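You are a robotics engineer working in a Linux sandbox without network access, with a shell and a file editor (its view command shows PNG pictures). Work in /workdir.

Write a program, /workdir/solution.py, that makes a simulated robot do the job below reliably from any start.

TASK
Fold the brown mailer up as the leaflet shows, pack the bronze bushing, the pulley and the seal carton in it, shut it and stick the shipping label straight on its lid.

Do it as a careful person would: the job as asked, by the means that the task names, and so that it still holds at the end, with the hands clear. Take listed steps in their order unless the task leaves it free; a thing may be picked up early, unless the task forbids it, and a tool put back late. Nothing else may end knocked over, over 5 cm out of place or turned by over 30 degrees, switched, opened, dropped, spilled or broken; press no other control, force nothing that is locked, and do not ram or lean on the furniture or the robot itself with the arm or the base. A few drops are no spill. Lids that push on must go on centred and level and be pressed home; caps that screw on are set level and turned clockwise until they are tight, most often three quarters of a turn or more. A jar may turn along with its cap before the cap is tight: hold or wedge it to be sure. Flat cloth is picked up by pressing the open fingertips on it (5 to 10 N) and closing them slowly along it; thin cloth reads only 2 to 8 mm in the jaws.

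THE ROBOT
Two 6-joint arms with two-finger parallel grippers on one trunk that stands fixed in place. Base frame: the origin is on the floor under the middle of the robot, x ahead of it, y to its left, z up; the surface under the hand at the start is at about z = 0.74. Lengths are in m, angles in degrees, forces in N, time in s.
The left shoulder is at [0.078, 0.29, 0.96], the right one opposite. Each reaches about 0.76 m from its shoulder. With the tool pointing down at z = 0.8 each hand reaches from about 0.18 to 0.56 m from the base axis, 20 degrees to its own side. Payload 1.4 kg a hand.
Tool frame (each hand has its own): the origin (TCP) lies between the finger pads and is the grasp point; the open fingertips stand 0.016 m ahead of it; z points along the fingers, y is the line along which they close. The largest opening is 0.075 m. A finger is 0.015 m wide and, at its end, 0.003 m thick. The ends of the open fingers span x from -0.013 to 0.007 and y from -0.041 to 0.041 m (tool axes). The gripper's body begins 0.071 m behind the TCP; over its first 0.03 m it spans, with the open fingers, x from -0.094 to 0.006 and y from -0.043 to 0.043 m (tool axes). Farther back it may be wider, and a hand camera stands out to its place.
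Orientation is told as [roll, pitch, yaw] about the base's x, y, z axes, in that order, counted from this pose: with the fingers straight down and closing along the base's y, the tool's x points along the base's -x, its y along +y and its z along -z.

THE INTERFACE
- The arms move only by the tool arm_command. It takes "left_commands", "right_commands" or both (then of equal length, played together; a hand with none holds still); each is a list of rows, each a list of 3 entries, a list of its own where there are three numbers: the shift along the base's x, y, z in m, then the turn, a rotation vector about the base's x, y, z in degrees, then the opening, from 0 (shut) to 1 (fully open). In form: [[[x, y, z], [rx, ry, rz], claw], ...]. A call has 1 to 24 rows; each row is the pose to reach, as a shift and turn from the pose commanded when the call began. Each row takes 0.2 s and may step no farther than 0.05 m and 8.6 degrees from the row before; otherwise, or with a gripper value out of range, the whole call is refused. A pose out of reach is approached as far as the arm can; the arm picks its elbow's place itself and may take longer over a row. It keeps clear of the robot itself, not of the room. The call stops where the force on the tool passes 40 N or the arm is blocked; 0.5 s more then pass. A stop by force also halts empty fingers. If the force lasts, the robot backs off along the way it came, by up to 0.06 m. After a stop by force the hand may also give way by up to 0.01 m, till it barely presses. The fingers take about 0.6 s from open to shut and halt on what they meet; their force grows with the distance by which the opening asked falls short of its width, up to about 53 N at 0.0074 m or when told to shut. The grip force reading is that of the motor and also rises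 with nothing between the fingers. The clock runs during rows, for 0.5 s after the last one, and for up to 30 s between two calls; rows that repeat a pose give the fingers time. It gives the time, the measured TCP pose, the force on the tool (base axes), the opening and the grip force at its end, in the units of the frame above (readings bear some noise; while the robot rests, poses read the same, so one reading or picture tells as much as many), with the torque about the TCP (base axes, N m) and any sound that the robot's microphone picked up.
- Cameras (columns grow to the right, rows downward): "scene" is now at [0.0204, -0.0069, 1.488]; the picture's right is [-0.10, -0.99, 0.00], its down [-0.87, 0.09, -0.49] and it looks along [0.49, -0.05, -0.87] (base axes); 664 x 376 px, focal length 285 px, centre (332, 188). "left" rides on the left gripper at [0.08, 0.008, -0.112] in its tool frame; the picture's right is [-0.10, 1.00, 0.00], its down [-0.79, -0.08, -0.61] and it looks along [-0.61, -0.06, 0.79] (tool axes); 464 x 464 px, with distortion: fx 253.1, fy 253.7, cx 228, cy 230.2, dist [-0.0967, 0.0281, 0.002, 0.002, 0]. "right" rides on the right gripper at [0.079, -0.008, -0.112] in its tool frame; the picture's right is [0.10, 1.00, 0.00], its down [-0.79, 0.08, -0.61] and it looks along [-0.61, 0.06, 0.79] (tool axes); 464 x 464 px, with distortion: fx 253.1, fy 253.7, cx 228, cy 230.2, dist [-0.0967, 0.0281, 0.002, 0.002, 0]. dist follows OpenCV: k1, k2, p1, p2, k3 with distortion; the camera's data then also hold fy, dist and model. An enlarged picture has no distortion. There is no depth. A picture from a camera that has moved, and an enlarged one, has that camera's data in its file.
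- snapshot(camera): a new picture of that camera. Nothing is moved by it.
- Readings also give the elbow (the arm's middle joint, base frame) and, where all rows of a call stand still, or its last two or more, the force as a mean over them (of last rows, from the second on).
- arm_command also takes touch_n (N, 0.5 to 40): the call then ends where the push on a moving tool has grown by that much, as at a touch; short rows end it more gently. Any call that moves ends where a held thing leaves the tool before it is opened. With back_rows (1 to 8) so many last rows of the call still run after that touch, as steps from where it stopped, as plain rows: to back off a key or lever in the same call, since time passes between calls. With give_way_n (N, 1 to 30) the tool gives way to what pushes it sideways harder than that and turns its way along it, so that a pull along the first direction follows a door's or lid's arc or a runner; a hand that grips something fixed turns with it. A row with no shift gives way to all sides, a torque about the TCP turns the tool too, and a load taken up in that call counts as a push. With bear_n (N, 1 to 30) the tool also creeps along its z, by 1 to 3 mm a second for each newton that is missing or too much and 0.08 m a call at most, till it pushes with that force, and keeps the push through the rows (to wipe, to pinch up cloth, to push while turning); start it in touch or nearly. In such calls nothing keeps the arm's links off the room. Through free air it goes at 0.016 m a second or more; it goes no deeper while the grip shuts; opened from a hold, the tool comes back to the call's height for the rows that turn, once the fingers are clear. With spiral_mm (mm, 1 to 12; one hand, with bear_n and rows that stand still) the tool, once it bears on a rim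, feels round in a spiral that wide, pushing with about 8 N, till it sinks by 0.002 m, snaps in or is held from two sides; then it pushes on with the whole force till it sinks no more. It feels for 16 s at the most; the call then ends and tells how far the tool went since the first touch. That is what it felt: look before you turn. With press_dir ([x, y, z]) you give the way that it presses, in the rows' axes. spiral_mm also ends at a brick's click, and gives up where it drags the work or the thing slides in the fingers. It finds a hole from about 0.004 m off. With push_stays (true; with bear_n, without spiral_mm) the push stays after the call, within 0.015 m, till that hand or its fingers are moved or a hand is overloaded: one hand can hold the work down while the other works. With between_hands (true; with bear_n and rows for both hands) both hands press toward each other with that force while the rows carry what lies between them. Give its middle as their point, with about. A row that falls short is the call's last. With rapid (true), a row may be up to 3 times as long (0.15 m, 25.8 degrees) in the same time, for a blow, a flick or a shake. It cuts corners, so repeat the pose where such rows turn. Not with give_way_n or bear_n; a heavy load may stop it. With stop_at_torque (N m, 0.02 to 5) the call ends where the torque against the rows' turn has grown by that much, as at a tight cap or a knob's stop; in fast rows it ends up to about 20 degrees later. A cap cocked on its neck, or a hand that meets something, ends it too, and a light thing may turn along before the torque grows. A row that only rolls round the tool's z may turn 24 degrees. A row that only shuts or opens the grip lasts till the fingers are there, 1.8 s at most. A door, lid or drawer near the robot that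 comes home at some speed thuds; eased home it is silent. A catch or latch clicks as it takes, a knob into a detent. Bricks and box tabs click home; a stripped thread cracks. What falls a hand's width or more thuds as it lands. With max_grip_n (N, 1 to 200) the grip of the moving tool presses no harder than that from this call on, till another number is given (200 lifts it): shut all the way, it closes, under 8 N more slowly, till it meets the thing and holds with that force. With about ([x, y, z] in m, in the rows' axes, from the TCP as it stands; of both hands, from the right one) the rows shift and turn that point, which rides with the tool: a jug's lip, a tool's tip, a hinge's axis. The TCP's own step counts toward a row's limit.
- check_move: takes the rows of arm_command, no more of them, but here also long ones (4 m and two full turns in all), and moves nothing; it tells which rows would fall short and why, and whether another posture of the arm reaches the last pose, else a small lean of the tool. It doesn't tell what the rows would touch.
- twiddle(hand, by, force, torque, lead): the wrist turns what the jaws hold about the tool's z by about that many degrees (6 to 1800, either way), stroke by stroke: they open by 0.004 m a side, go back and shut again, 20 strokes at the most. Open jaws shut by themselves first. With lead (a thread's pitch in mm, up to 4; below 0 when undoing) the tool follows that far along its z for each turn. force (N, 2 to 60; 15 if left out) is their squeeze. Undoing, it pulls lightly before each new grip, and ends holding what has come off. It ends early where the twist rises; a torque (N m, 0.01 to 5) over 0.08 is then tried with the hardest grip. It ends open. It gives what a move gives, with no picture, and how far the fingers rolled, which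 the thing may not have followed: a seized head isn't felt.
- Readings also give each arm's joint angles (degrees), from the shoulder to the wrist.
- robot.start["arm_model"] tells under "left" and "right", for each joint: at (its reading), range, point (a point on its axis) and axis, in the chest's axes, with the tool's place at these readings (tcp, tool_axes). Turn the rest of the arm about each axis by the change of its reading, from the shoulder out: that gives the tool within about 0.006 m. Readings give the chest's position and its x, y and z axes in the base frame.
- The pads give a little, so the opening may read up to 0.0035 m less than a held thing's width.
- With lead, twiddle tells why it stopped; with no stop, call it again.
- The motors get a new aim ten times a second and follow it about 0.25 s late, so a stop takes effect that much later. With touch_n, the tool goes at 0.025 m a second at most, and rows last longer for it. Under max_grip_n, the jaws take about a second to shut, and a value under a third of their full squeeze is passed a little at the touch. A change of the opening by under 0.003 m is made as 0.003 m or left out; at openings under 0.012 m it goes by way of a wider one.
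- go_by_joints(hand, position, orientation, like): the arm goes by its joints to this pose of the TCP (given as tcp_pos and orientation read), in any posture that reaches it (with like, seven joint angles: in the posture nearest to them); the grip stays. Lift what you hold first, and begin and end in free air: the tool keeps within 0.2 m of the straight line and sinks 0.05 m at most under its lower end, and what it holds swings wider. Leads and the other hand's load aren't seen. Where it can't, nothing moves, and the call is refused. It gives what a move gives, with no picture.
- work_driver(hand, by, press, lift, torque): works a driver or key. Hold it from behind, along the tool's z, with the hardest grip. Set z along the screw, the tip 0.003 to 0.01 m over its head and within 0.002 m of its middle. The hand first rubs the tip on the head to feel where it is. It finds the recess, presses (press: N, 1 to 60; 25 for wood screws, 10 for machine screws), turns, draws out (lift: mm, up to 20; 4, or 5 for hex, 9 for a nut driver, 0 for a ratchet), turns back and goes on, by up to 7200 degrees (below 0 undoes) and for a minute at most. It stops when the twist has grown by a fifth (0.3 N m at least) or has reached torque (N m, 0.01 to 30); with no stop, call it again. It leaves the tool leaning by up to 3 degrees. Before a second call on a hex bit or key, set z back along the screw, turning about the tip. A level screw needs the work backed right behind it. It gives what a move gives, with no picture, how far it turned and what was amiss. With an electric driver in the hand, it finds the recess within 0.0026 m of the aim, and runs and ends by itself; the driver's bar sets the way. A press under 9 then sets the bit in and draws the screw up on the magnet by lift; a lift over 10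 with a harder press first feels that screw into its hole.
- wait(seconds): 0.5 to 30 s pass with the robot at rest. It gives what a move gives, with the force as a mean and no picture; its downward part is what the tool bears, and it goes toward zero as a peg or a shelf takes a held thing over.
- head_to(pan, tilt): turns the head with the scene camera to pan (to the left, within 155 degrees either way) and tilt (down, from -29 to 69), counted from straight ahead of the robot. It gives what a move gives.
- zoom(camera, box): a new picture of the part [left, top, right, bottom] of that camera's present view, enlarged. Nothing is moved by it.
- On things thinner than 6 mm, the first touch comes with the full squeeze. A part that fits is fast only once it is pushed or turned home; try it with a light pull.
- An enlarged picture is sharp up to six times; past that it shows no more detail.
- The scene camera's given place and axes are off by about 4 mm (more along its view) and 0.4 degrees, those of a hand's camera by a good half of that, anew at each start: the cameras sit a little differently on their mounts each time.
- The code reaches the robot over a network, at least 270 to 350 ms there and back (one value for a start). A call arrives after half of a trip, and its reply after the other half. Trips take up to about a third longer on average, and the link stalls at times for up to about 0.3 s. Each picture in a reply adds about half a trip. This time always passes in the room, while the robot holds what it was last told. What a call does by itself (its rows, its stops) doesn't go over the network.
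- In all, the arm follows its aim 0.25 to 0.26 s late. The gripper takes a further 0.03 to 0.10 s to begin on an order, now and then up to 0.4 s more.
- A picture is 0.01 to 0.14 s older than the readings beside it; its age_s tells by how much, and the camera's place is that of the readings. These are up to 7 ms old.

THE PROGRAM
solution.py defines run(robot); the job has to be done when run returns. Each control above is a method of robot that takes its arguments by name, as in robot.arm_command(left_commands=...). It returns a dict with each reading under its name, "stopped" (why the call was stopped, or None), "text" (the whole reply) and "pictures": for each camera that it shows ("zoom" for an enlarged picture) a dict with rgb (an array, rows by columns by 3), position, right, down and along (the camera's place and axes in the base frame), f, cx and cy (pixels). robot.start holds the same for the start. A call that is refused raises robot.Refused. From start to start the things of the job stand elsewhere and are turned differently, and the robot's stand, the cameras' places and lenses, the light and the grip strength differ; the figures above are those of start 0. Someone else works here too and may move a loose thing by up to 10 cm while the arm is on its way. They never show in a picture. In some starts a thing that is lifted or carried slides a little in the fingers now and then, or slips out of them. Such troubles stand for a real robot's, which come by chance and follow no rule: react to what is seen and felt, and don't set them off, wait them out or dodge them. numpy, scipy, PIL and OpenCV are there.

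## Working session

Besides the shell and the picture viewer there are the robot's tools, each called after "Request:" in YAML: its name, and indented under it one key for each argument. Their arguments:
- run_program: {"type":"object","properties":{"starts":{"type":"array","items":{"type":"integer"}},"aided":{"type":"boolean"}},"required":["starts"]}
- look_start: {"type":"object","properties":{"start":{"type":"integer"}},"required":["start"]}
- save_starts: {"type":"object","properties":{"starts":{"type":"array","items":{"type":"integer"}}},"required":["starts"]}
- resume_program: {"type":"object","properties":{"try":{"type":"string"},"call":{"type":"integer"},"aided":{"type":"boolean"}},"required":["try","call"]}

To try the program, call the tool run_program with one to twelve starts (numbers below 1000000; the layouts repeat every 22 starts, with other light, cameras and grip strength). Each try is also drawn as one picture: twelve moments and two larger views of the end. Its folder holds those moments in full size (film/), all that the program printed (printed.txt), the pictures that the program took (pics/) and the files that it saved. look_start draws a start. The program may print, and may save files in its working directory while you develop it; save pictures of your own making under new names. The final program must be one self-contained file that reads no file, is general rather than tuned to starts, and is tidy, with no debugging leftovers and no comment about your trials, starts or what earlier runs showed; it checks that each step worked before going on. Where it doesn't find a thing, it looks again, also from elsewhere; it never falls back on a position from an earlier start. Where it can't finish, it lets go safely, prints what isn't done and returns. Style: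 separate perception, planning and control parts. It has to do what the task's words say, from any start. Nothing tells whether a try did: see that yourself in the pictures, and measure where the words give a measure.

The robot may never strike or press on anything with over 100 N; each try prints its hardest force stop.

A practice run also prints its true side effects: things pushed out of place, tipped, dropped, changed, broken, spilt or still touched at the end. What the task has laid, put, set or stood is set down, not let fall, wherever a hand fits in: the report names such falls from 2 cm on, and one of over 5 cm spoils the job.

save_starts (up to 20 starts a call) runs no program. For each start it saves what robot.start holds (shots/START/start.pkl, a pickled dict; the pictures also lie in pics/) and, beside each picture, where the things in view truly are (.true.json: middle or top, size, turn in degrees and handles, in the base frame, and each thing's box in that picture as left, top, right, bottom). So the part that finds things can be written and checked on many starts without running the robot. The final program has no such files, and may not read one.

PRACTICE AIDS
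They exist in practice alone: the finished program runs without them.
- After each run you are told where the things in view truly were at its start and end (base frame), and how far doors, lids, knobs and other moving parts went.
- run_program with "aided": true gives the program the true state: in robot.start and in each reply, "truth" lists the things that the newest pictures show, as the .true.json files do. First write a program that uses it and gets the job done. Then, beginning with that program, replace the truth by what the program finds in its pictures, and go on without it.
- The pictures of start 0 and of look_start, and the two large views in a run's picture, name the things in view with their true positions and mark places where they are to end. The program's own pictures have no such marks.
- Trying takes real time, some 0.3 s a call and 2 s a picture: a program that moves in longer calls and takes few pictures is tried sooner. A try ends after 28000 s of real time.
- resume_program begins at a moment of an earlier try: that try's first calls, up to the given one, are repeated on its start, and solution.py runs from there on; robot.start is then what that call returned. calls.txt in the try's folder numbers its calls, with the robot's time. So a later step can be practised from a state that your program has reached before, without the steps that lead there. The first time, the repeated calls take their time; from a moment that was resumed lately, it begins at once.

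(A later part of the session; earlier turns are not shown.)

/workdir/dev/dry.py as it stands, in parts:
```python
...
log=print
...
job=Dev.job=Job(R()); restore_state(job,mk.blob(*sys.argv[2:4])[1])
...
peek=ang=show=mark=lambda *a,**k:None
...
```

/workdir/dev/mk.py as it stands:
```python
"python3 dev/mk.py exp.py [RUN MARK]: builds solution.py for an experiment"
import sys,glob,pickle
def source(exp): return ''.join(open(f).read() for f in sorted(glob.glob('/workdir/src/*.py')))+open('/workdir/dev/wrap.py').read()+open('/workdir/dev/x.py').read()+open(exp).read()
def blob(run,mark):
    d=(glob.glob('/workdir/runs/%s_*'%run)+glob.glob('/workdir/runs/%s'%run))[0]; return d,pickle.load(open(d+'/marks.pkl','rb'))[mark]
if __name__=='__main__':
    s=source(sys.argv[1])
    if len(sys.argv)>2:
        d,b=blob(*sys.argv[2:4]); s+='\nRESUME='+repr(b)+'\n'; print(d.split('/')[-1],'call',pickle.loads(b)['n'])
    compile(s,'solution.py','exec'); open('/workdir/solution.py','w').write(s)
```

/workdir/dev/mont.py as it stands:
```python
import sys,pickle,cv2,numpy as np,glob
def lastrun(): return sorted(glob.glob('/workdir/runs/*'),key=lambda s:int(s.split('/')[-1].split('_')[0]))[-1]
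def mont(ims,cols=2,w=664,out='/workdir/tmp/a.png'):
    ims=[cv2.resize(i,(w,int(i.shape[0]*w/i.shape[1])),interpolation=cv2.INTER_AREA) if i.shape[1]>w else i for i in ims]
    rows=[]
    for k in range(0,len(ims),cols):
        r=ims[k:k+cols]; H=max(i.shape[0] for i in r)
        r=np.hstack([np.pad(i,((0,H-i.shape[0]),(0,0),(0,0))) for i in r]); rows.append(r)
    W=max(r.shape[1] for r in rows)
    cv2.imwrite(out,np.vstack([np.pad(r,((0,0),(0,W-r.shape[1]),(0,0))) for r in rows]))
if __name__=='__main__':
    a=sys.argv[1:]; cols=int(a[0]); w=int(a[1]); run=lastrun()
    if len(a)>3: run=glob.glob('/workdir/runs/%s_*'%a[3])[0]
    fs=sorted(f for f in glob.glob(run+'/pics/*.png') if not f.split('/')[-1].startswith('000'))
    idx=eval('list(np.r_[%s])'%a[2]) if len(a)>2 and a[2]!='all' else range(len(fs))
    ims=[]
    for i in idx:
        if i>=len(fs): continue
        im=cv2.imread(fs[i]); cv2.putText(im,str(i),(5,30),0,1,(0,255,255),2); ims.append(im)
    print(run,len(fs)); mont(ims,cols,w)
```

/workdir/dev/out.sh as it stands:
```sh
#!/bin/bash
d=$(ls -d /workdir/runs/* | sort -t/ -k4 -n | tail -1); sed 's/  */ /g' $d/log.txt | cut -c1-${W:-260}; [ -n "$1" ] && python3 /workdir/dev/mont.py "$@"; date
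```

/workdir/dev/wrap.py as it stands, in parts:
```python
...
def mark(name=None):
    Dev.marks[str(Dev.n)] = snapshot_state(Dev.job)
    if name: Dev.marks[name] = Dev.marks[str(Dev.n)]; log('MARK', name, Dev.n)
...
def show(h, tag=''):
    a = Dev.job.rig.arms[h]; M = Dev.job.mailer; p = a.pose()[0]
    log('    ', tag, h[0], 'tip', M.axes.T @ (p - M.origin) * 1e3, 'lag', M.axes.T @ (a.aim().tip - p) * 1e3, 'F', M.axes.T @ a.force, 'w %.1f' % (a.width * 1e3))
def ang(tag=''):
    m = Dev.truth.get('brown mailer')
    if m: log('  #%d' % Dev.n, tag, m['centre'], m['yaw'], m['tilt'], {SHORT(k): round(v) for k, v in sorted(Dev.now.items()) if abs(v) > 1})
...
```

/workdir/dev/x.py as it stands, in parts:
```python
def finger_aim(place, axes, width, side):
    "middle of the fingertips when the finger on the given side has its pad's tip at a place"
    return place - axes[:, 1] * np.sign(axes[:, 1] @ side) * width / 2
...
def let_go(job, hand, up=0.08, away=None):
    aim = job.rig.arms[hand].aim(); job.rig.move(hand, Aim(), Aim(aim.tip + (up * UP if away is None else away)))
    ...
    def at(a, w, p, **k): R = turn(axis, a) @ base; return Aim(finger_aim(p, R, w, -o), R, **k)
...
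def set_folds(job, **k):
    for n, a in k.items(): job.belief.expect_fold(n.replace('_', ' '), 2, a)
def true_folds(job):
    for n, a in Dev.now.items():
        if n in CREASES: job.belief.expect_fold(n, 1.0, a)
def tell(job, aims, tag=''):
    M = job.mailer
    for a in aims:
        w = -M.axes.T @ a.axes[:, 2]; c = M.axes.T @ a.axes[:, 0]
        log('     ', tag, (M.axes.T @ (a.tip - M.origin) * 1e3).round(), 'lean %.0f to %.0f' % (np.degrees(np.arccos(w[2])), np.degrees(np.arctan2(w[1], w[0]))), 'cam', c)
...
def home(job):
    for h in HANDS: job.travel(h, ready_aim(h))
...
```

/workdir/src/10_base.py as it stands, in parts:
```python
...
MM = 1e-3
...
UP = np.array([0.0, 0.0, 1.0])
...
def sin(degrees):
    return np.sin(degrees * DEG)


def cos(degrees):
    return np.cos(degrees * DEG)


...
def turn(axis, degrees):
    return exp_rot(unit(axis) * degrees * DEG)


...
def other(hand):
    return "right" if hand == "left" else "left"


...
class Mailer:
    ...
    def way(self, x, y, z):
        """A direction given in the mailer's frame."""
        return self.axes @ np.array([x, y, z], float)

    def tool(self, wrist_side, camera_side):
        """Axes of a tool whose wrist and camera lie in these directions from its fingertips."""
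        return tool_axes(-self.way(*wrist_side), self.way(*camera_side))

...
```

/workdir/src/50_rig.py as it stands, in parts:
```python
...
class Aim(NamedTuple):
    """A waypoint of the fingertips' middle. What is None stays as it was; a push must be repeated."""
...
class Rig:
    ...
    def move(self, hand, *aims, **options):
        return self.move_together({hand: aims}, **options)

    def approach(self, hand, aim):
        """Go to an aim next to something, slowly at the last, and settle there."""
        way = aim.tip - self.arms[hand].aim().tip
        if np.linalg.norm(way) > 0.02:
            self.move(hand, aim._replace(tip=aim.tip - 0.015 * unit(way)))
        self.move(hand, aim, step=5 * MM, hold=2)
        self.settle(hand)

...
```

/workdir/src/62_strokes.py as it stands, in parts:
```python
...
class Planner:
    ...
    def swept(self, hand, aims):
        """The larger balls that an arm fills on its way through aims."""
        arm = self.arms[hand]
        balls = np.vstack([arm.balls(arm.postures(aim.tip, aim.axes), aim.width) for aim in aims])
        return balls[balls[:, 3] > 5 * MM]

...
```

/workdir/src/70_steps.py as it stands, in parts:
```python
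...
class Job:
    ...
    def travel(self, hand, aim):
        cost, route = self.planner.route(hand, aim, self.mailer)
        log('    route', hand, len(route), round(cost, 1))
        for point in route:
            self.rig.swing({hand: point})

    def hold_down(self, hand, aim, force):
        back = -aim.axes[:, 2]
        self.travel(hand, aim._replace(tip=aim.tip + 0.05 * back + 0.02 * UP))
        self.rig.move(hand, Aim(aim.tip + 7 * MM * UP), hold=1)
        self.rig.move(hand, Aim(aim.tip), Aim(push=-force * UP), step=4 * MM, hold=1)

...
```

```bash
cd /workdir && dev/out.sh 2 664 3:9 | grep -v "lean\|route"
```

```text
 #311 pic0 scene fit 0.83 [381.2 133.7] -90.4 {'fw': 91, 'bw': 87, 'l': -30, 'tf': 17, 'lfe': 97, 'lbe': 94, 'lW': 42, 'rfe': 89, 'rbe': 89, 'rO': 50, 'rT': 20, 'rI': 76}
roll 0.02207317102690812 0.1948725393961434
hold 9.053028534514365
 r tip [114.5 -17.9 88.1] lag [-0.9 0.1 2. ] F [ 0. -1.5 2.1] w 0.0
MARK entry 319
 #320 [0.371, 0.132, 0.741] -90.0 0 {'bw': 87, 'fw': 93, 'lbe': 94, 'lfe': 94, 'rbe': 89, 'rfe': 89, 'rI': 75, 'rO': 51, 'rT': 20}
 r tip [107.8 -16.9 78.5] lag [-0.9 -0.9 1.7] F [ 2.3 -2.1 0.1] w 0.0
 #321 [0.371, 0.132, 0.741] -90.0 0 {'bw': 87, 'fw': 93, 'lbe': 94, 'lfe': 94, 'rbe': 89, 'rfe': 89, 'rI': 75, 'rO': 52, 'rT': 20}
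 r tip [107.4 -16.6 78.5] lag [-0.5 -1.2 1.7] F [ 2.5 -1.3 0.2] w 0.0
 #322 [0.371, 0.132, 0.741] -90.0 0 {'bw': 87, 'fw': 93, 'lbe': 94, 'lfe': 94, 'rbe': 89, 'rfe': 89, 'rI': 76, 'rO': 60, 'rT': 20}
 r tip [ 95. -17.5 79.9] lag [-1.6 -0.1 1.1] F [ 5.2 -3.1 0.8] w 0.0
 #323 [0.371, 0.132, 0.741] -90.0 0 {'bw': 87, 'fw': 93, 'lbe': 94, 'lfe': 94, 'rbe': 89, 'rfe': 89, 'rI': 83, 'rO': 64, 'rT': 22}
 r tip [ 76.3 -17.4 76.6] lag [-3.7 -0. 1.4] F [ 3.6 -2.5 -0.3] w 0.0
 #324 [0.371, 0.132, 0.741] -90.0 0 {'bw': 87, 'fw': 93, 'lbe': 94, 'lfe': 94, 'rbe': 89, 'rfe': 89, 'rI': 77, 'rO': 51, 'rT': 20}
 r tip [ 54.3 -18.4 69.3] lag [-1.6 1.2 1.1] F [ 5. -3.6 -0.1] w 0.0
Traceback (most recent call last):
 File "solution.py", line 1404, in run
 try: exp(job)
 ~~~^^^^^
 File "solution.py", line 1646, in exp
 roll(job,'right'); home(job); peek(0,0,30,.15); mark('rolled')
 ~~~~^^^^^^^^^^^^^
 File "solution.py", line 1636, in roll
 if 'DRY' not in globals() and now(side+' outer wall')<60: raise Failure('slipped')
 ^^^^^^^^^^^^^^^^^^^^^^^^
<run_path>.Failure: slipped

 #324 failed [0.371, 0.132, 0.741] -90.0 0 {'bw': 87, 'fw': 93, 'lbe': 94, 'lfe': 94, 'rbe': 89, 'rfe': 89, 'rI': 77, 'rO': 51, 'rT': 20}
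calls 325 real 32 s
/workdir/runs/054_start5 3
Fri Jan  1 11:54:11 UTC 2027Traceback (most recent call last):
  File "/workdir/dev/mont.py", line 20, in <module>
    print(run,len(fs)); mont(ims,cols,w)
                        ~~~~^^^^^^^^^^^^
  File "/workdir/dev/mont.py", line 9, in mont
    W=max(r.shape[1] for r in rows)
ValueError: max() iterable argument is empty
```

View /workdir/tmp/a.png

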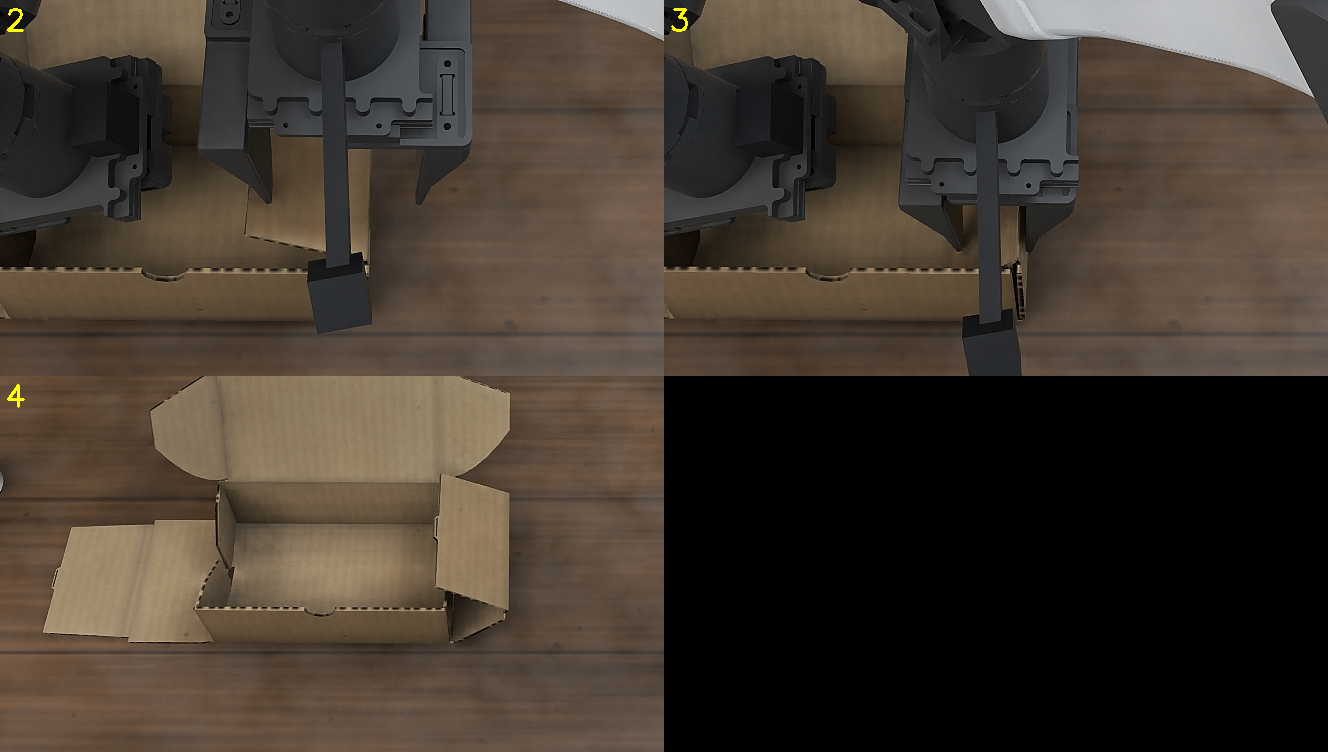

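```bash
cd /workdir && cat >> dev/x.py <<'E'
def reroll(job, side, F=15, y=-22, grip=25):
    rig=job.rig; P=job.planner; M=job.mailer; h=side; o=other(h); sx=-1 if side=='left' else 1; o0=M.angles[side+' outer wall']
    A=M.tool((0,-sin(10),cos(10)),(0,-1,0))
    def jaws(xi,z,xo): return Aim(M.at(sx*(xi+xo)/2,y,z),A,(xo-xi)*MM)
    def hook(x,z,tilt,w):
        R=turn(M.way(0,sx,0),tilt)@A; return Aim(finger_aim(M.at(sx*x,y,z),R,w*MM,M.way(sx,0,0)),R,w*MM)
    up=[hook(93.2+54*cos(a)+4*sin(a),1.4+54*sin(a)-4*cos(a),42,75) for a in np.linspace(o0-12,90,6)]
    over=[hook(97,z,t,w) for z,t,w in ((54,30,68),(53,20,60),(50,10,55),(46,0,50))]
    down=[jaws(88+40*cos(a),64+40*sin(a),xo) for a,xo in ((215,99),(230,100),(245,102))]
    start=up[0]._replace(tip=up[0].tip-0.05*up[0].axes[:,2]+0.02*UP)
    c,hold=P.hold(o,[M.at(-sx*x,v,2.8) for x in (60,) for v in (-15,15)],F,[M],P.swept(h,up+over+down)); log('hold',c); tell(job,[hold]); job.hold_down(o,hold,F)
    job.travel(h,start); rig.approach(h,up[0]); show(h); ang()
    for part in (up[1:4],up[4:],over[:2],over[2:],down[:1],down[1:]): rig.move(h,*part,step=6*MM,hold=1); ang(); show(h)
    peek(sx*80,0,50,.1); mark('down')
    rig.move(h,jaws(80,24,100),step=4*MM,hold=1); ang(); show(h)
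    r=rig.move(h,Aim(width=0.0),hold=8,max_grip_n=grip); ang('shut'); show(h); mark('shut')
    for f in (8,16,26): rig.move(h,Aim(push=-f*UP),hold=3); ang('pushed'); show(h)
    rig.move(h,Aim()); rig.move(h,Aim(width=0.035),hold=2,max_grip_n=200); ang('opened'); rig.move(h,jaws(72,95,107)); ang(); true_folds(job); job.let_go(o)
E
cat > dev/e20.py <<'E'
def exp(job):
    set_folds(job,right_outer_wall=51,right_wall_top=20,right_inner_wall=76)
    reroll(job,'right'); home(job); peek(0,0,30,.15); mark('rolled')
E
python3 dev/dry.py dev/e20.py 053 rolled | sed 's/  */ /g; s/np.float64//g' | grep -v "why\|route"; python3 dev/mk.py dev/e20.py 053 rolled
```

```text
hold 3.7559891379220436
 [-54. 15. 5.] lean 23 to -174 cam [-0.9 0.2 -0.4]
 ! 318 ['right'] 4 rows gap 37 margin 59 low 111 [array([ 37.5, 31.3, 114. , 0.3, 64.8, 50.3])]
 ! 319 ['right'] 5 rows gap 33 margin 60 low 117 [array([44. , 37.9, 94.4, 28.5, 82.4, 47.8])]
 ! 320 ['right'] 4 rows gap 19 margin 34 low 126 [array([49.3, 51.4, 70.4, 53.8, 97. , 49.6])]
 ! 321 ['right'] 2 rows gap 23 margin 35 low 121 [array([48.9, 50.8, 72.6, 52.1, 96.9, 49.2])]
 ! 322 ['right'] 4 rows gap 28 margin 37 low 108 [array([48.1, 50.4, 76.7, 48.4, 96.8, 48.5])]
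 ! 323 ['right'] 2 rows gap 39 margin 40 low 104 [array([47.8, 50.2, 78. , 47.2, 96.8, 48.2])]
 ! 326 ['right'] 2 rows gap 40 margin 41 low 99 [array([47.8, 50.6, 78.2, 47.1, 96.9, 48.2])]
 ! 327 ['right'] 3 rows gap 40 margin 41 low 96 [array([47.8, 50.9, 78.3, 47.1, 96.9, 48.2])]
 ! 328 ['right'] 7 rows gap 40 margin 41 low 97 [array([47.8, 50.2, 78. , 47.2, 96.8, 48.2])]
 ! 329 ['right'] 1 rows gap 40 margin 41 low 104 [array([47.8, 50.2, 78. , 47.2, 96.8, 48.2])]
ok 333
053_start5 call 310
```

Request:
resume_program:
  try: "053_start5"
  call: 310
  aided: true

```text
start 5: the program ran to its end; ended at 854 s after 25 calls; force stops 0; side effects: none; picture: runs/055_start5/film.png
truly, at the start (base frame, m): brown mailer middle [0.353, 0.16, 0.741], turned -91.0 degrees; bronze bushing middle [0.293, 0.471, 0.749], turned 61.0 degrees; brown mailer inside top [0.357, 0.16, 0.743], turned -91.0 degrees; pulley middle [0.457, 0.446, 0.748], turned 45.0 degrees; seal carton middle [0.604, 0.357, 0.748], turned 109.0 degrees; shipping label middle [0.375, -0.267, 0.815], turned -94.0 degrees; label feeder middle [0.423, -0.27, 0.777], turned -94.0 degrees; brown mailer left front ear middle [0.274, 0.275, 0.741], turned to -0.0 degrees (shut 90.0, open 0.0); brown mailer left outer wall middle [0.356, 0.285, 0.741], turned to -0.0 degrees (shut 90.0, open 0.0); brown mailer left wall top middle [0.357, 0.32, 0.741], turned to -0.0 degrees (shut 90.0, open 0.0); brown mailer left inner wall middle [0.358, 0.354, 0.741], turned to -0.0 degrees (shut 90.0, open 0.0); brown mailer front wall middle [0.27, 0.162, 0.741], turned to 0.0 degrees (shut 90.0, open 0.0); brown mailer left back ear middle [0.437, 0.271, 0.741], turned to 0.0 degrees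 (shut 90.0, open 0.0); brown mailer back wall middle [0.436, 0.158, 0.741], turned to -0.0 degrees (shut 90.0, open 0.0); brown mailer right front ear middle [0.269, 0.05, 0.741], turned to -0.0 degrees (shut 90.0, open 0.0); brown mailer left lid wing middle [0.52, 0.261, 0.741], turned to 0.0 degrees (shut 90.0, open 0.0)
truly, at the end (base frame, m): brown mailer middle [0.371, 0.132, 0.741], turned -90.0 degrees; bronze bushing middle [0.293, 0.471, 0.749], turned 61.0 degrees; brown mailer inside top [0.375, 0.132, 0.743], turned -90.0 degrees; pulley middle [0.457, 0.446, 0.748], turned 45.0 degrees; seal carton middle [0.604, 0.357, 0.748], turned 109.0 degrees; shipping label middle [0.375, -0.267, 0.815], turned -94.0 degrees; brown mailer left lid wing middle [0.44, 0.231, 0.855], turned to 42.2 degrees (shut 90.0, open 0.0); brown mailer left front ear middle [0.343, 0.22, 0.772], turned to 96.0 degrees (shut 90.0, open 0.0); brown mailer left inner wall middle [0.372, 0.326, 0.742], turned to -0.0 degrees (shut 90.0, open 0.0); brown mailer left wall top middle [0.372, 0.292, 0.742], turned to -0.0 degrees (shut 90.0, open 0.0); label feeder middle [0.423, -0.27, 0.777], turned -94.0 degrees; brown mailer left back ear middle [0.402, 0.22, 0.773], turned to 93.9 degrees (shut 90.0, open 0.0); brown mailer left outer wall middle [0.372, 0.257, 0.742], turned to 0.0 degrees (shut 90.0, open 0.0); brown mailer front wall middle [0.32, 0.133, 0.773], turned to 90.0 degrees (shut 90.0, open 0.0); brown mailer lid middle [0.453, 0.132, 0.847], turned to -29.5 degrees (shut 90.0, open 0.0); brown mailer tuck flap middle [0.487, 0.132, 0.916], turned to 17.4 degrees (shut 90.0, open 0.0)
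truly, parts that move: brown mailer left front ear turns from 90 (shut) to 0 (open) degrees: -0 at the start, -0 to 96 on the way, 96 at the end; brown mailer left outer wall turns from 90 (shut) to 0 (open) degrees: -0 at the start, -0 to -0 on the way, 0 at the end; brown mailer left wall top turns from 90 (shut) to 0 (open) degrees: -0 at the start, -0 to -0 on the way, -0 at the end; brown mailer left inner wall turns from 90 (shut) to 0 (open) degrees: -0 at the start, -0 to -0 on the way, -0 at the end; brown mailer front wall turns from 90 (shut) to 0 (open) degrees: 0 at the start, 0 to 90 on the way, 90 at the end; brown mailer left back ear turns from 90 (shut) to 0 (open) degrees: 0 at the start, 0 to 93.9 on the way, 93.9 at the end; brown mailer back wall turns from 90 (shut) to 0 (open) degrees: -0 at the start, -0 to 87 on the way, 87 at the end; brown mailer right front ear turns from 90 (shut) to 0 (open) degrees: -0 at the start, -0 to 90.2 on the way, 89 at the end
```

```bash
cd /workdir && dev/out.sh 2 664 all; cat dev/e20.py; grep -n "^def " dev/x.py
```

```text
hold 3.7559891379220436
 [-54. 15. 5.] lean 23 to -174 cam [-0.9 0.2 -0.4]
 route left 1 0.0
 route right 1 0.1
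 r tip [109.8 -21.8 56.8] lag [ 0. -0.2 0.6] F [ 2.4 -1.3 1. ] w 75.0
 #316 [0.371, 0.132, 0.741] -90.0 0 {'bw': 87, 'fw': 90, 'lbe': 94, 'lfe': 96, 'rbe': 89, 'rfe': 89, 'rI': 83, 'rO': 51, 'rT': 21}
 #317 [0.371, 0.132, 0.741] -90.0 0 {'bw': 87, 'fw': 90, 'lbe': 94, 'lfe': 96, 'rbe': 89, 'rfe': 89, 'rI': 75, 'rO': 59, 'rT': 20}
 r tip [ 91.3 -23.4 69.5] lag [-3.4 1.4 6.2] F [ 0.3 -0.2 -3. ] w 75.0
 #318 [0.371, 0.132, 0.741] -90.0 0 {'bw': 87, 'fw': 90, 'lbe': 94, 'lfe': 96, 'rbe': 89, 'rfe': 89, 'rI': 75, 'rO': 79, 'rT': 20}
 r tip [ 75. -22.8 76.2] lag [-5.7 0.8 4.3] F [ 3.9 -1.9 1.5] w 75.0
 #319 [0.371, 0.132, 0.741] -90.0 0 {'bw': 87, 'fw': 90, 'lbe': 94, 'lfe': 96, 'rbe': 89, 'rfe': 89, 'rI': 78, 'rO': 82, 'rT': 21}
 r tip [ 72.6 -23.7 61.9] lag [-3.8 1.7 1.4] F [ 2.8 -4. 1.3] w 60.2
 #320 [0.371, 0.132, 0.741] -90.0 0 {'bw': 87, 'fw': 90, 'lbe': 94, 'lfe': 96, 'rbe': 89, 'rfe': 89, 'rI': 98, 'rO': 88, 'rT': 25}
 r tip [ 71. -23.2 46.1] lag [ 1. 1.2 -0.1] F [ 4.4 -3.8 0.9] w 49.6
 #321 [0.371, 0.132, 0.741] -90.0 0 {'bw': 87, 'fw': 90, 'lbe': 94, 'lfe': 96, 'rbe': 89, 'rfe': 89, 'rI': 107, 'rO': 86, 'rT': 28}
 r tip [ 76.9 -22.7 39.9] lag [0.2 0.7 1.1] F [-3.3 3.3 0.4] w 43.9
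 #322 [0.371, 0.132, 0.741] -90.0 0 {'bw': 87, 'fw': 90, 'lbe': 94, 'lfe': 96, 'rbe': 90, 'rfe': 90, 'rI': 121, 'rO': 89, 'rT': 31}
 r tip [ 82.1 -21.5 28.4] lag [ 4.4 -0.5 -0.6] F [-4.6 2.2 0.1] w 31.0
MARK down 323
 #324 [0.371, 0.132, 0.741] -90.0 0 {'bw': 87, 'fw': 90, 'lbe': 94, 'lfe': 96, 'rbe': 90, 'rfe': 90, 'rI': 128, 'rO': 90, 'rT': 36}
 r tip [ 85.1 -21.9 25.5] lag [ 4.9 -0.1 -1.5] F [-3.9 2.2 -0.2] w 19.9
 #325 shut [0.371, 0.132, 0.741] -90.0 0 {'bw': 87, 'fw': 90, 'lbe': 94, 'lfe': 96, 'rbe': 90, 'rfe': 90, 'rI': 123, 'rO': 90, 'rT': 56}
 r tip [ 89.3 -21.7 25.7] lag [ 0.7 -0.3 -1.7] F [-3.2 2.5 0.4] w 8.6
MARK shut 325
 #326 pushed [0.371, 0.132, 0.741] -90.0 0 {'bw': 87, 'fw': 90, 'lbe': 94, 'lfe': 96, 'rbe': 90, 'rfe': 90, 'rI': 121, 'rO': 90, 'rT': 59}
 r tip [ 90. -20.5 26.3] lag [-0.1 -1.5 -2.3] F [-0.4 -0.1 9.4] w 8.4
 #327 pushed [0.371, 0.132, 0.741] -90.0 0 {'bw': 87, 'fw': 90, 'lbe': 94, 'lfe': 96, 'rbe': 90, 'rfe': 90, 'rI': 120, 'rO': 90, 'rT': 59}
 r tip [ 89.3 -20.6 26.6] lag [ 0.7 -1.4 -2.6] F [ 2.1 -2.9 20.5] w 8.4
 #328 pushed [0.371, 0.132, 0.741] -90.0 0 {'bw': 87, 'fw': 90, 'lbe': 94, 'lfe': 96, 'rbe': 90, 'rfe': 90, 'rI': 119, 'rO': 90, 'rT': 60}
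 r tip [ 91.8 -22.5 23.1] lag [-1.8 0.5 0.9] F [ 0.5 -1.2 29.6] w 8.6
 #330 opened [0.371, 0.132, 0.741] -90.0 0 {'bw': 87, 'fw': 90, 'lbe': 94, 'lfe': 96, 'rbe': 90, 'rfe': 90, 'rI': 112, 'rO': 89, 'rT': 48}
 #331 [0.371, 0.132, 0.741] -90.0 0 {'bw': 87, 'fw': 90, 'lbe': 94, 'lfe': 96, 'rbe': 89, 'rfe': 89, 'rI': 75, 'rO': 52, 'rT': 34}
 route left 1 0.0
 route right 1 0.0
MARK rolled 335
calls 335 real 60 s
/workdir/runs/055_start5 3
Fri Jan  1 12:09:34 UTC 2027
def exp(job):
    set_folds(job,right_outer_wall=51,right_wall_top=20,right_inner_wall=76)
    reroll(job,'right'); home(job); peek(0,0,30,.15); mark('rolled')
1:def finger_aim(place, axes, width, side):
4:def reach_to(job, hand, tip, axes, width=0.0, up=0.08):
6:def press(job, hand, tip, axes, force, up=0.08):
10:def let_go(job, hand, up=0.08, away=None):
12:def pinch_lift(job, hand, hinge, out, length, cam, tilt=42, pitch=0, grip=12, force=22, gap=7):
26:def relook(job, shift=0.008, r=0.26, **folds):
30:def true_place(job, off=(0.009, 0.001)):
32:def now(name): return Dev.now.get(name, np.nan)
33:def true_things(job):
41:def set_folds(job, **k):
43:def true_folds(job):
46:def tell(job, aims, tag=''):
51:def wait(job, s):
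53:def arc_touches(M, crease, spot, angles, moment, also=lambda a: {}):
59:def touch_on(M, name, spot, folds, force=0):
61:def home(job):
63:def idle(job,hand): return job.planner.swept(hand,[rest_aim(hand)])
64:def back_wall(job, hold_s=6, F=20):
80:def front_wall(job, hold_s=5, X=10, F=22):
96:def coming(touch, far=0.07): return [touch._replace(back=far*k, force=0) for k in (1, .65, .35, .15)]
97:def ear_touches(M, side, end, top=168, r=36):
104:def why(job, hand, aim, mailers, others=None):
113:def limited(v, size): return v * min(1, size / max(np.linalg.norm(v), 1e-9))
114:def lead(job, hand, aims, offset=NO_PUSH, step=10*MM, limit=0.02, gain=0.7):
120:def fold_reached(job, hand, crease):
126:def crease_wall(job, hand, crease, aims, T, offset, hold_s):
136:def nudge(job, h, wall, x, to, z=48, hold_s=0):
146:def hold_for(job,o,x,F=15,others=None):
148:def fold_ear(job, side, end, top=168, F=15, hold_s=0.5, keep=False):
166:def moved(M, xy, yaw):
168:def shift_box(job, xy, yaw, hands=HANDS):
182:def plan_pinch(job, crease, spots, out, length, tilts, hands=HANDS, force=22):
195:def pinch_auto(job, crease, spots, out, length, tilts=(36,44,52), hands=HANDS, force=22):
198:def chain(side,o,t,i): return {side+' outer wall':o,side+' wall top':t,side+' inner wall':i}
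199:def roll_plan(job, side, h, others, y=-22):
217:def roll(job, side, F=15, y=-22, grip=25):
236:def reroll(job, side, F=15, y=-22, grip=25):
```

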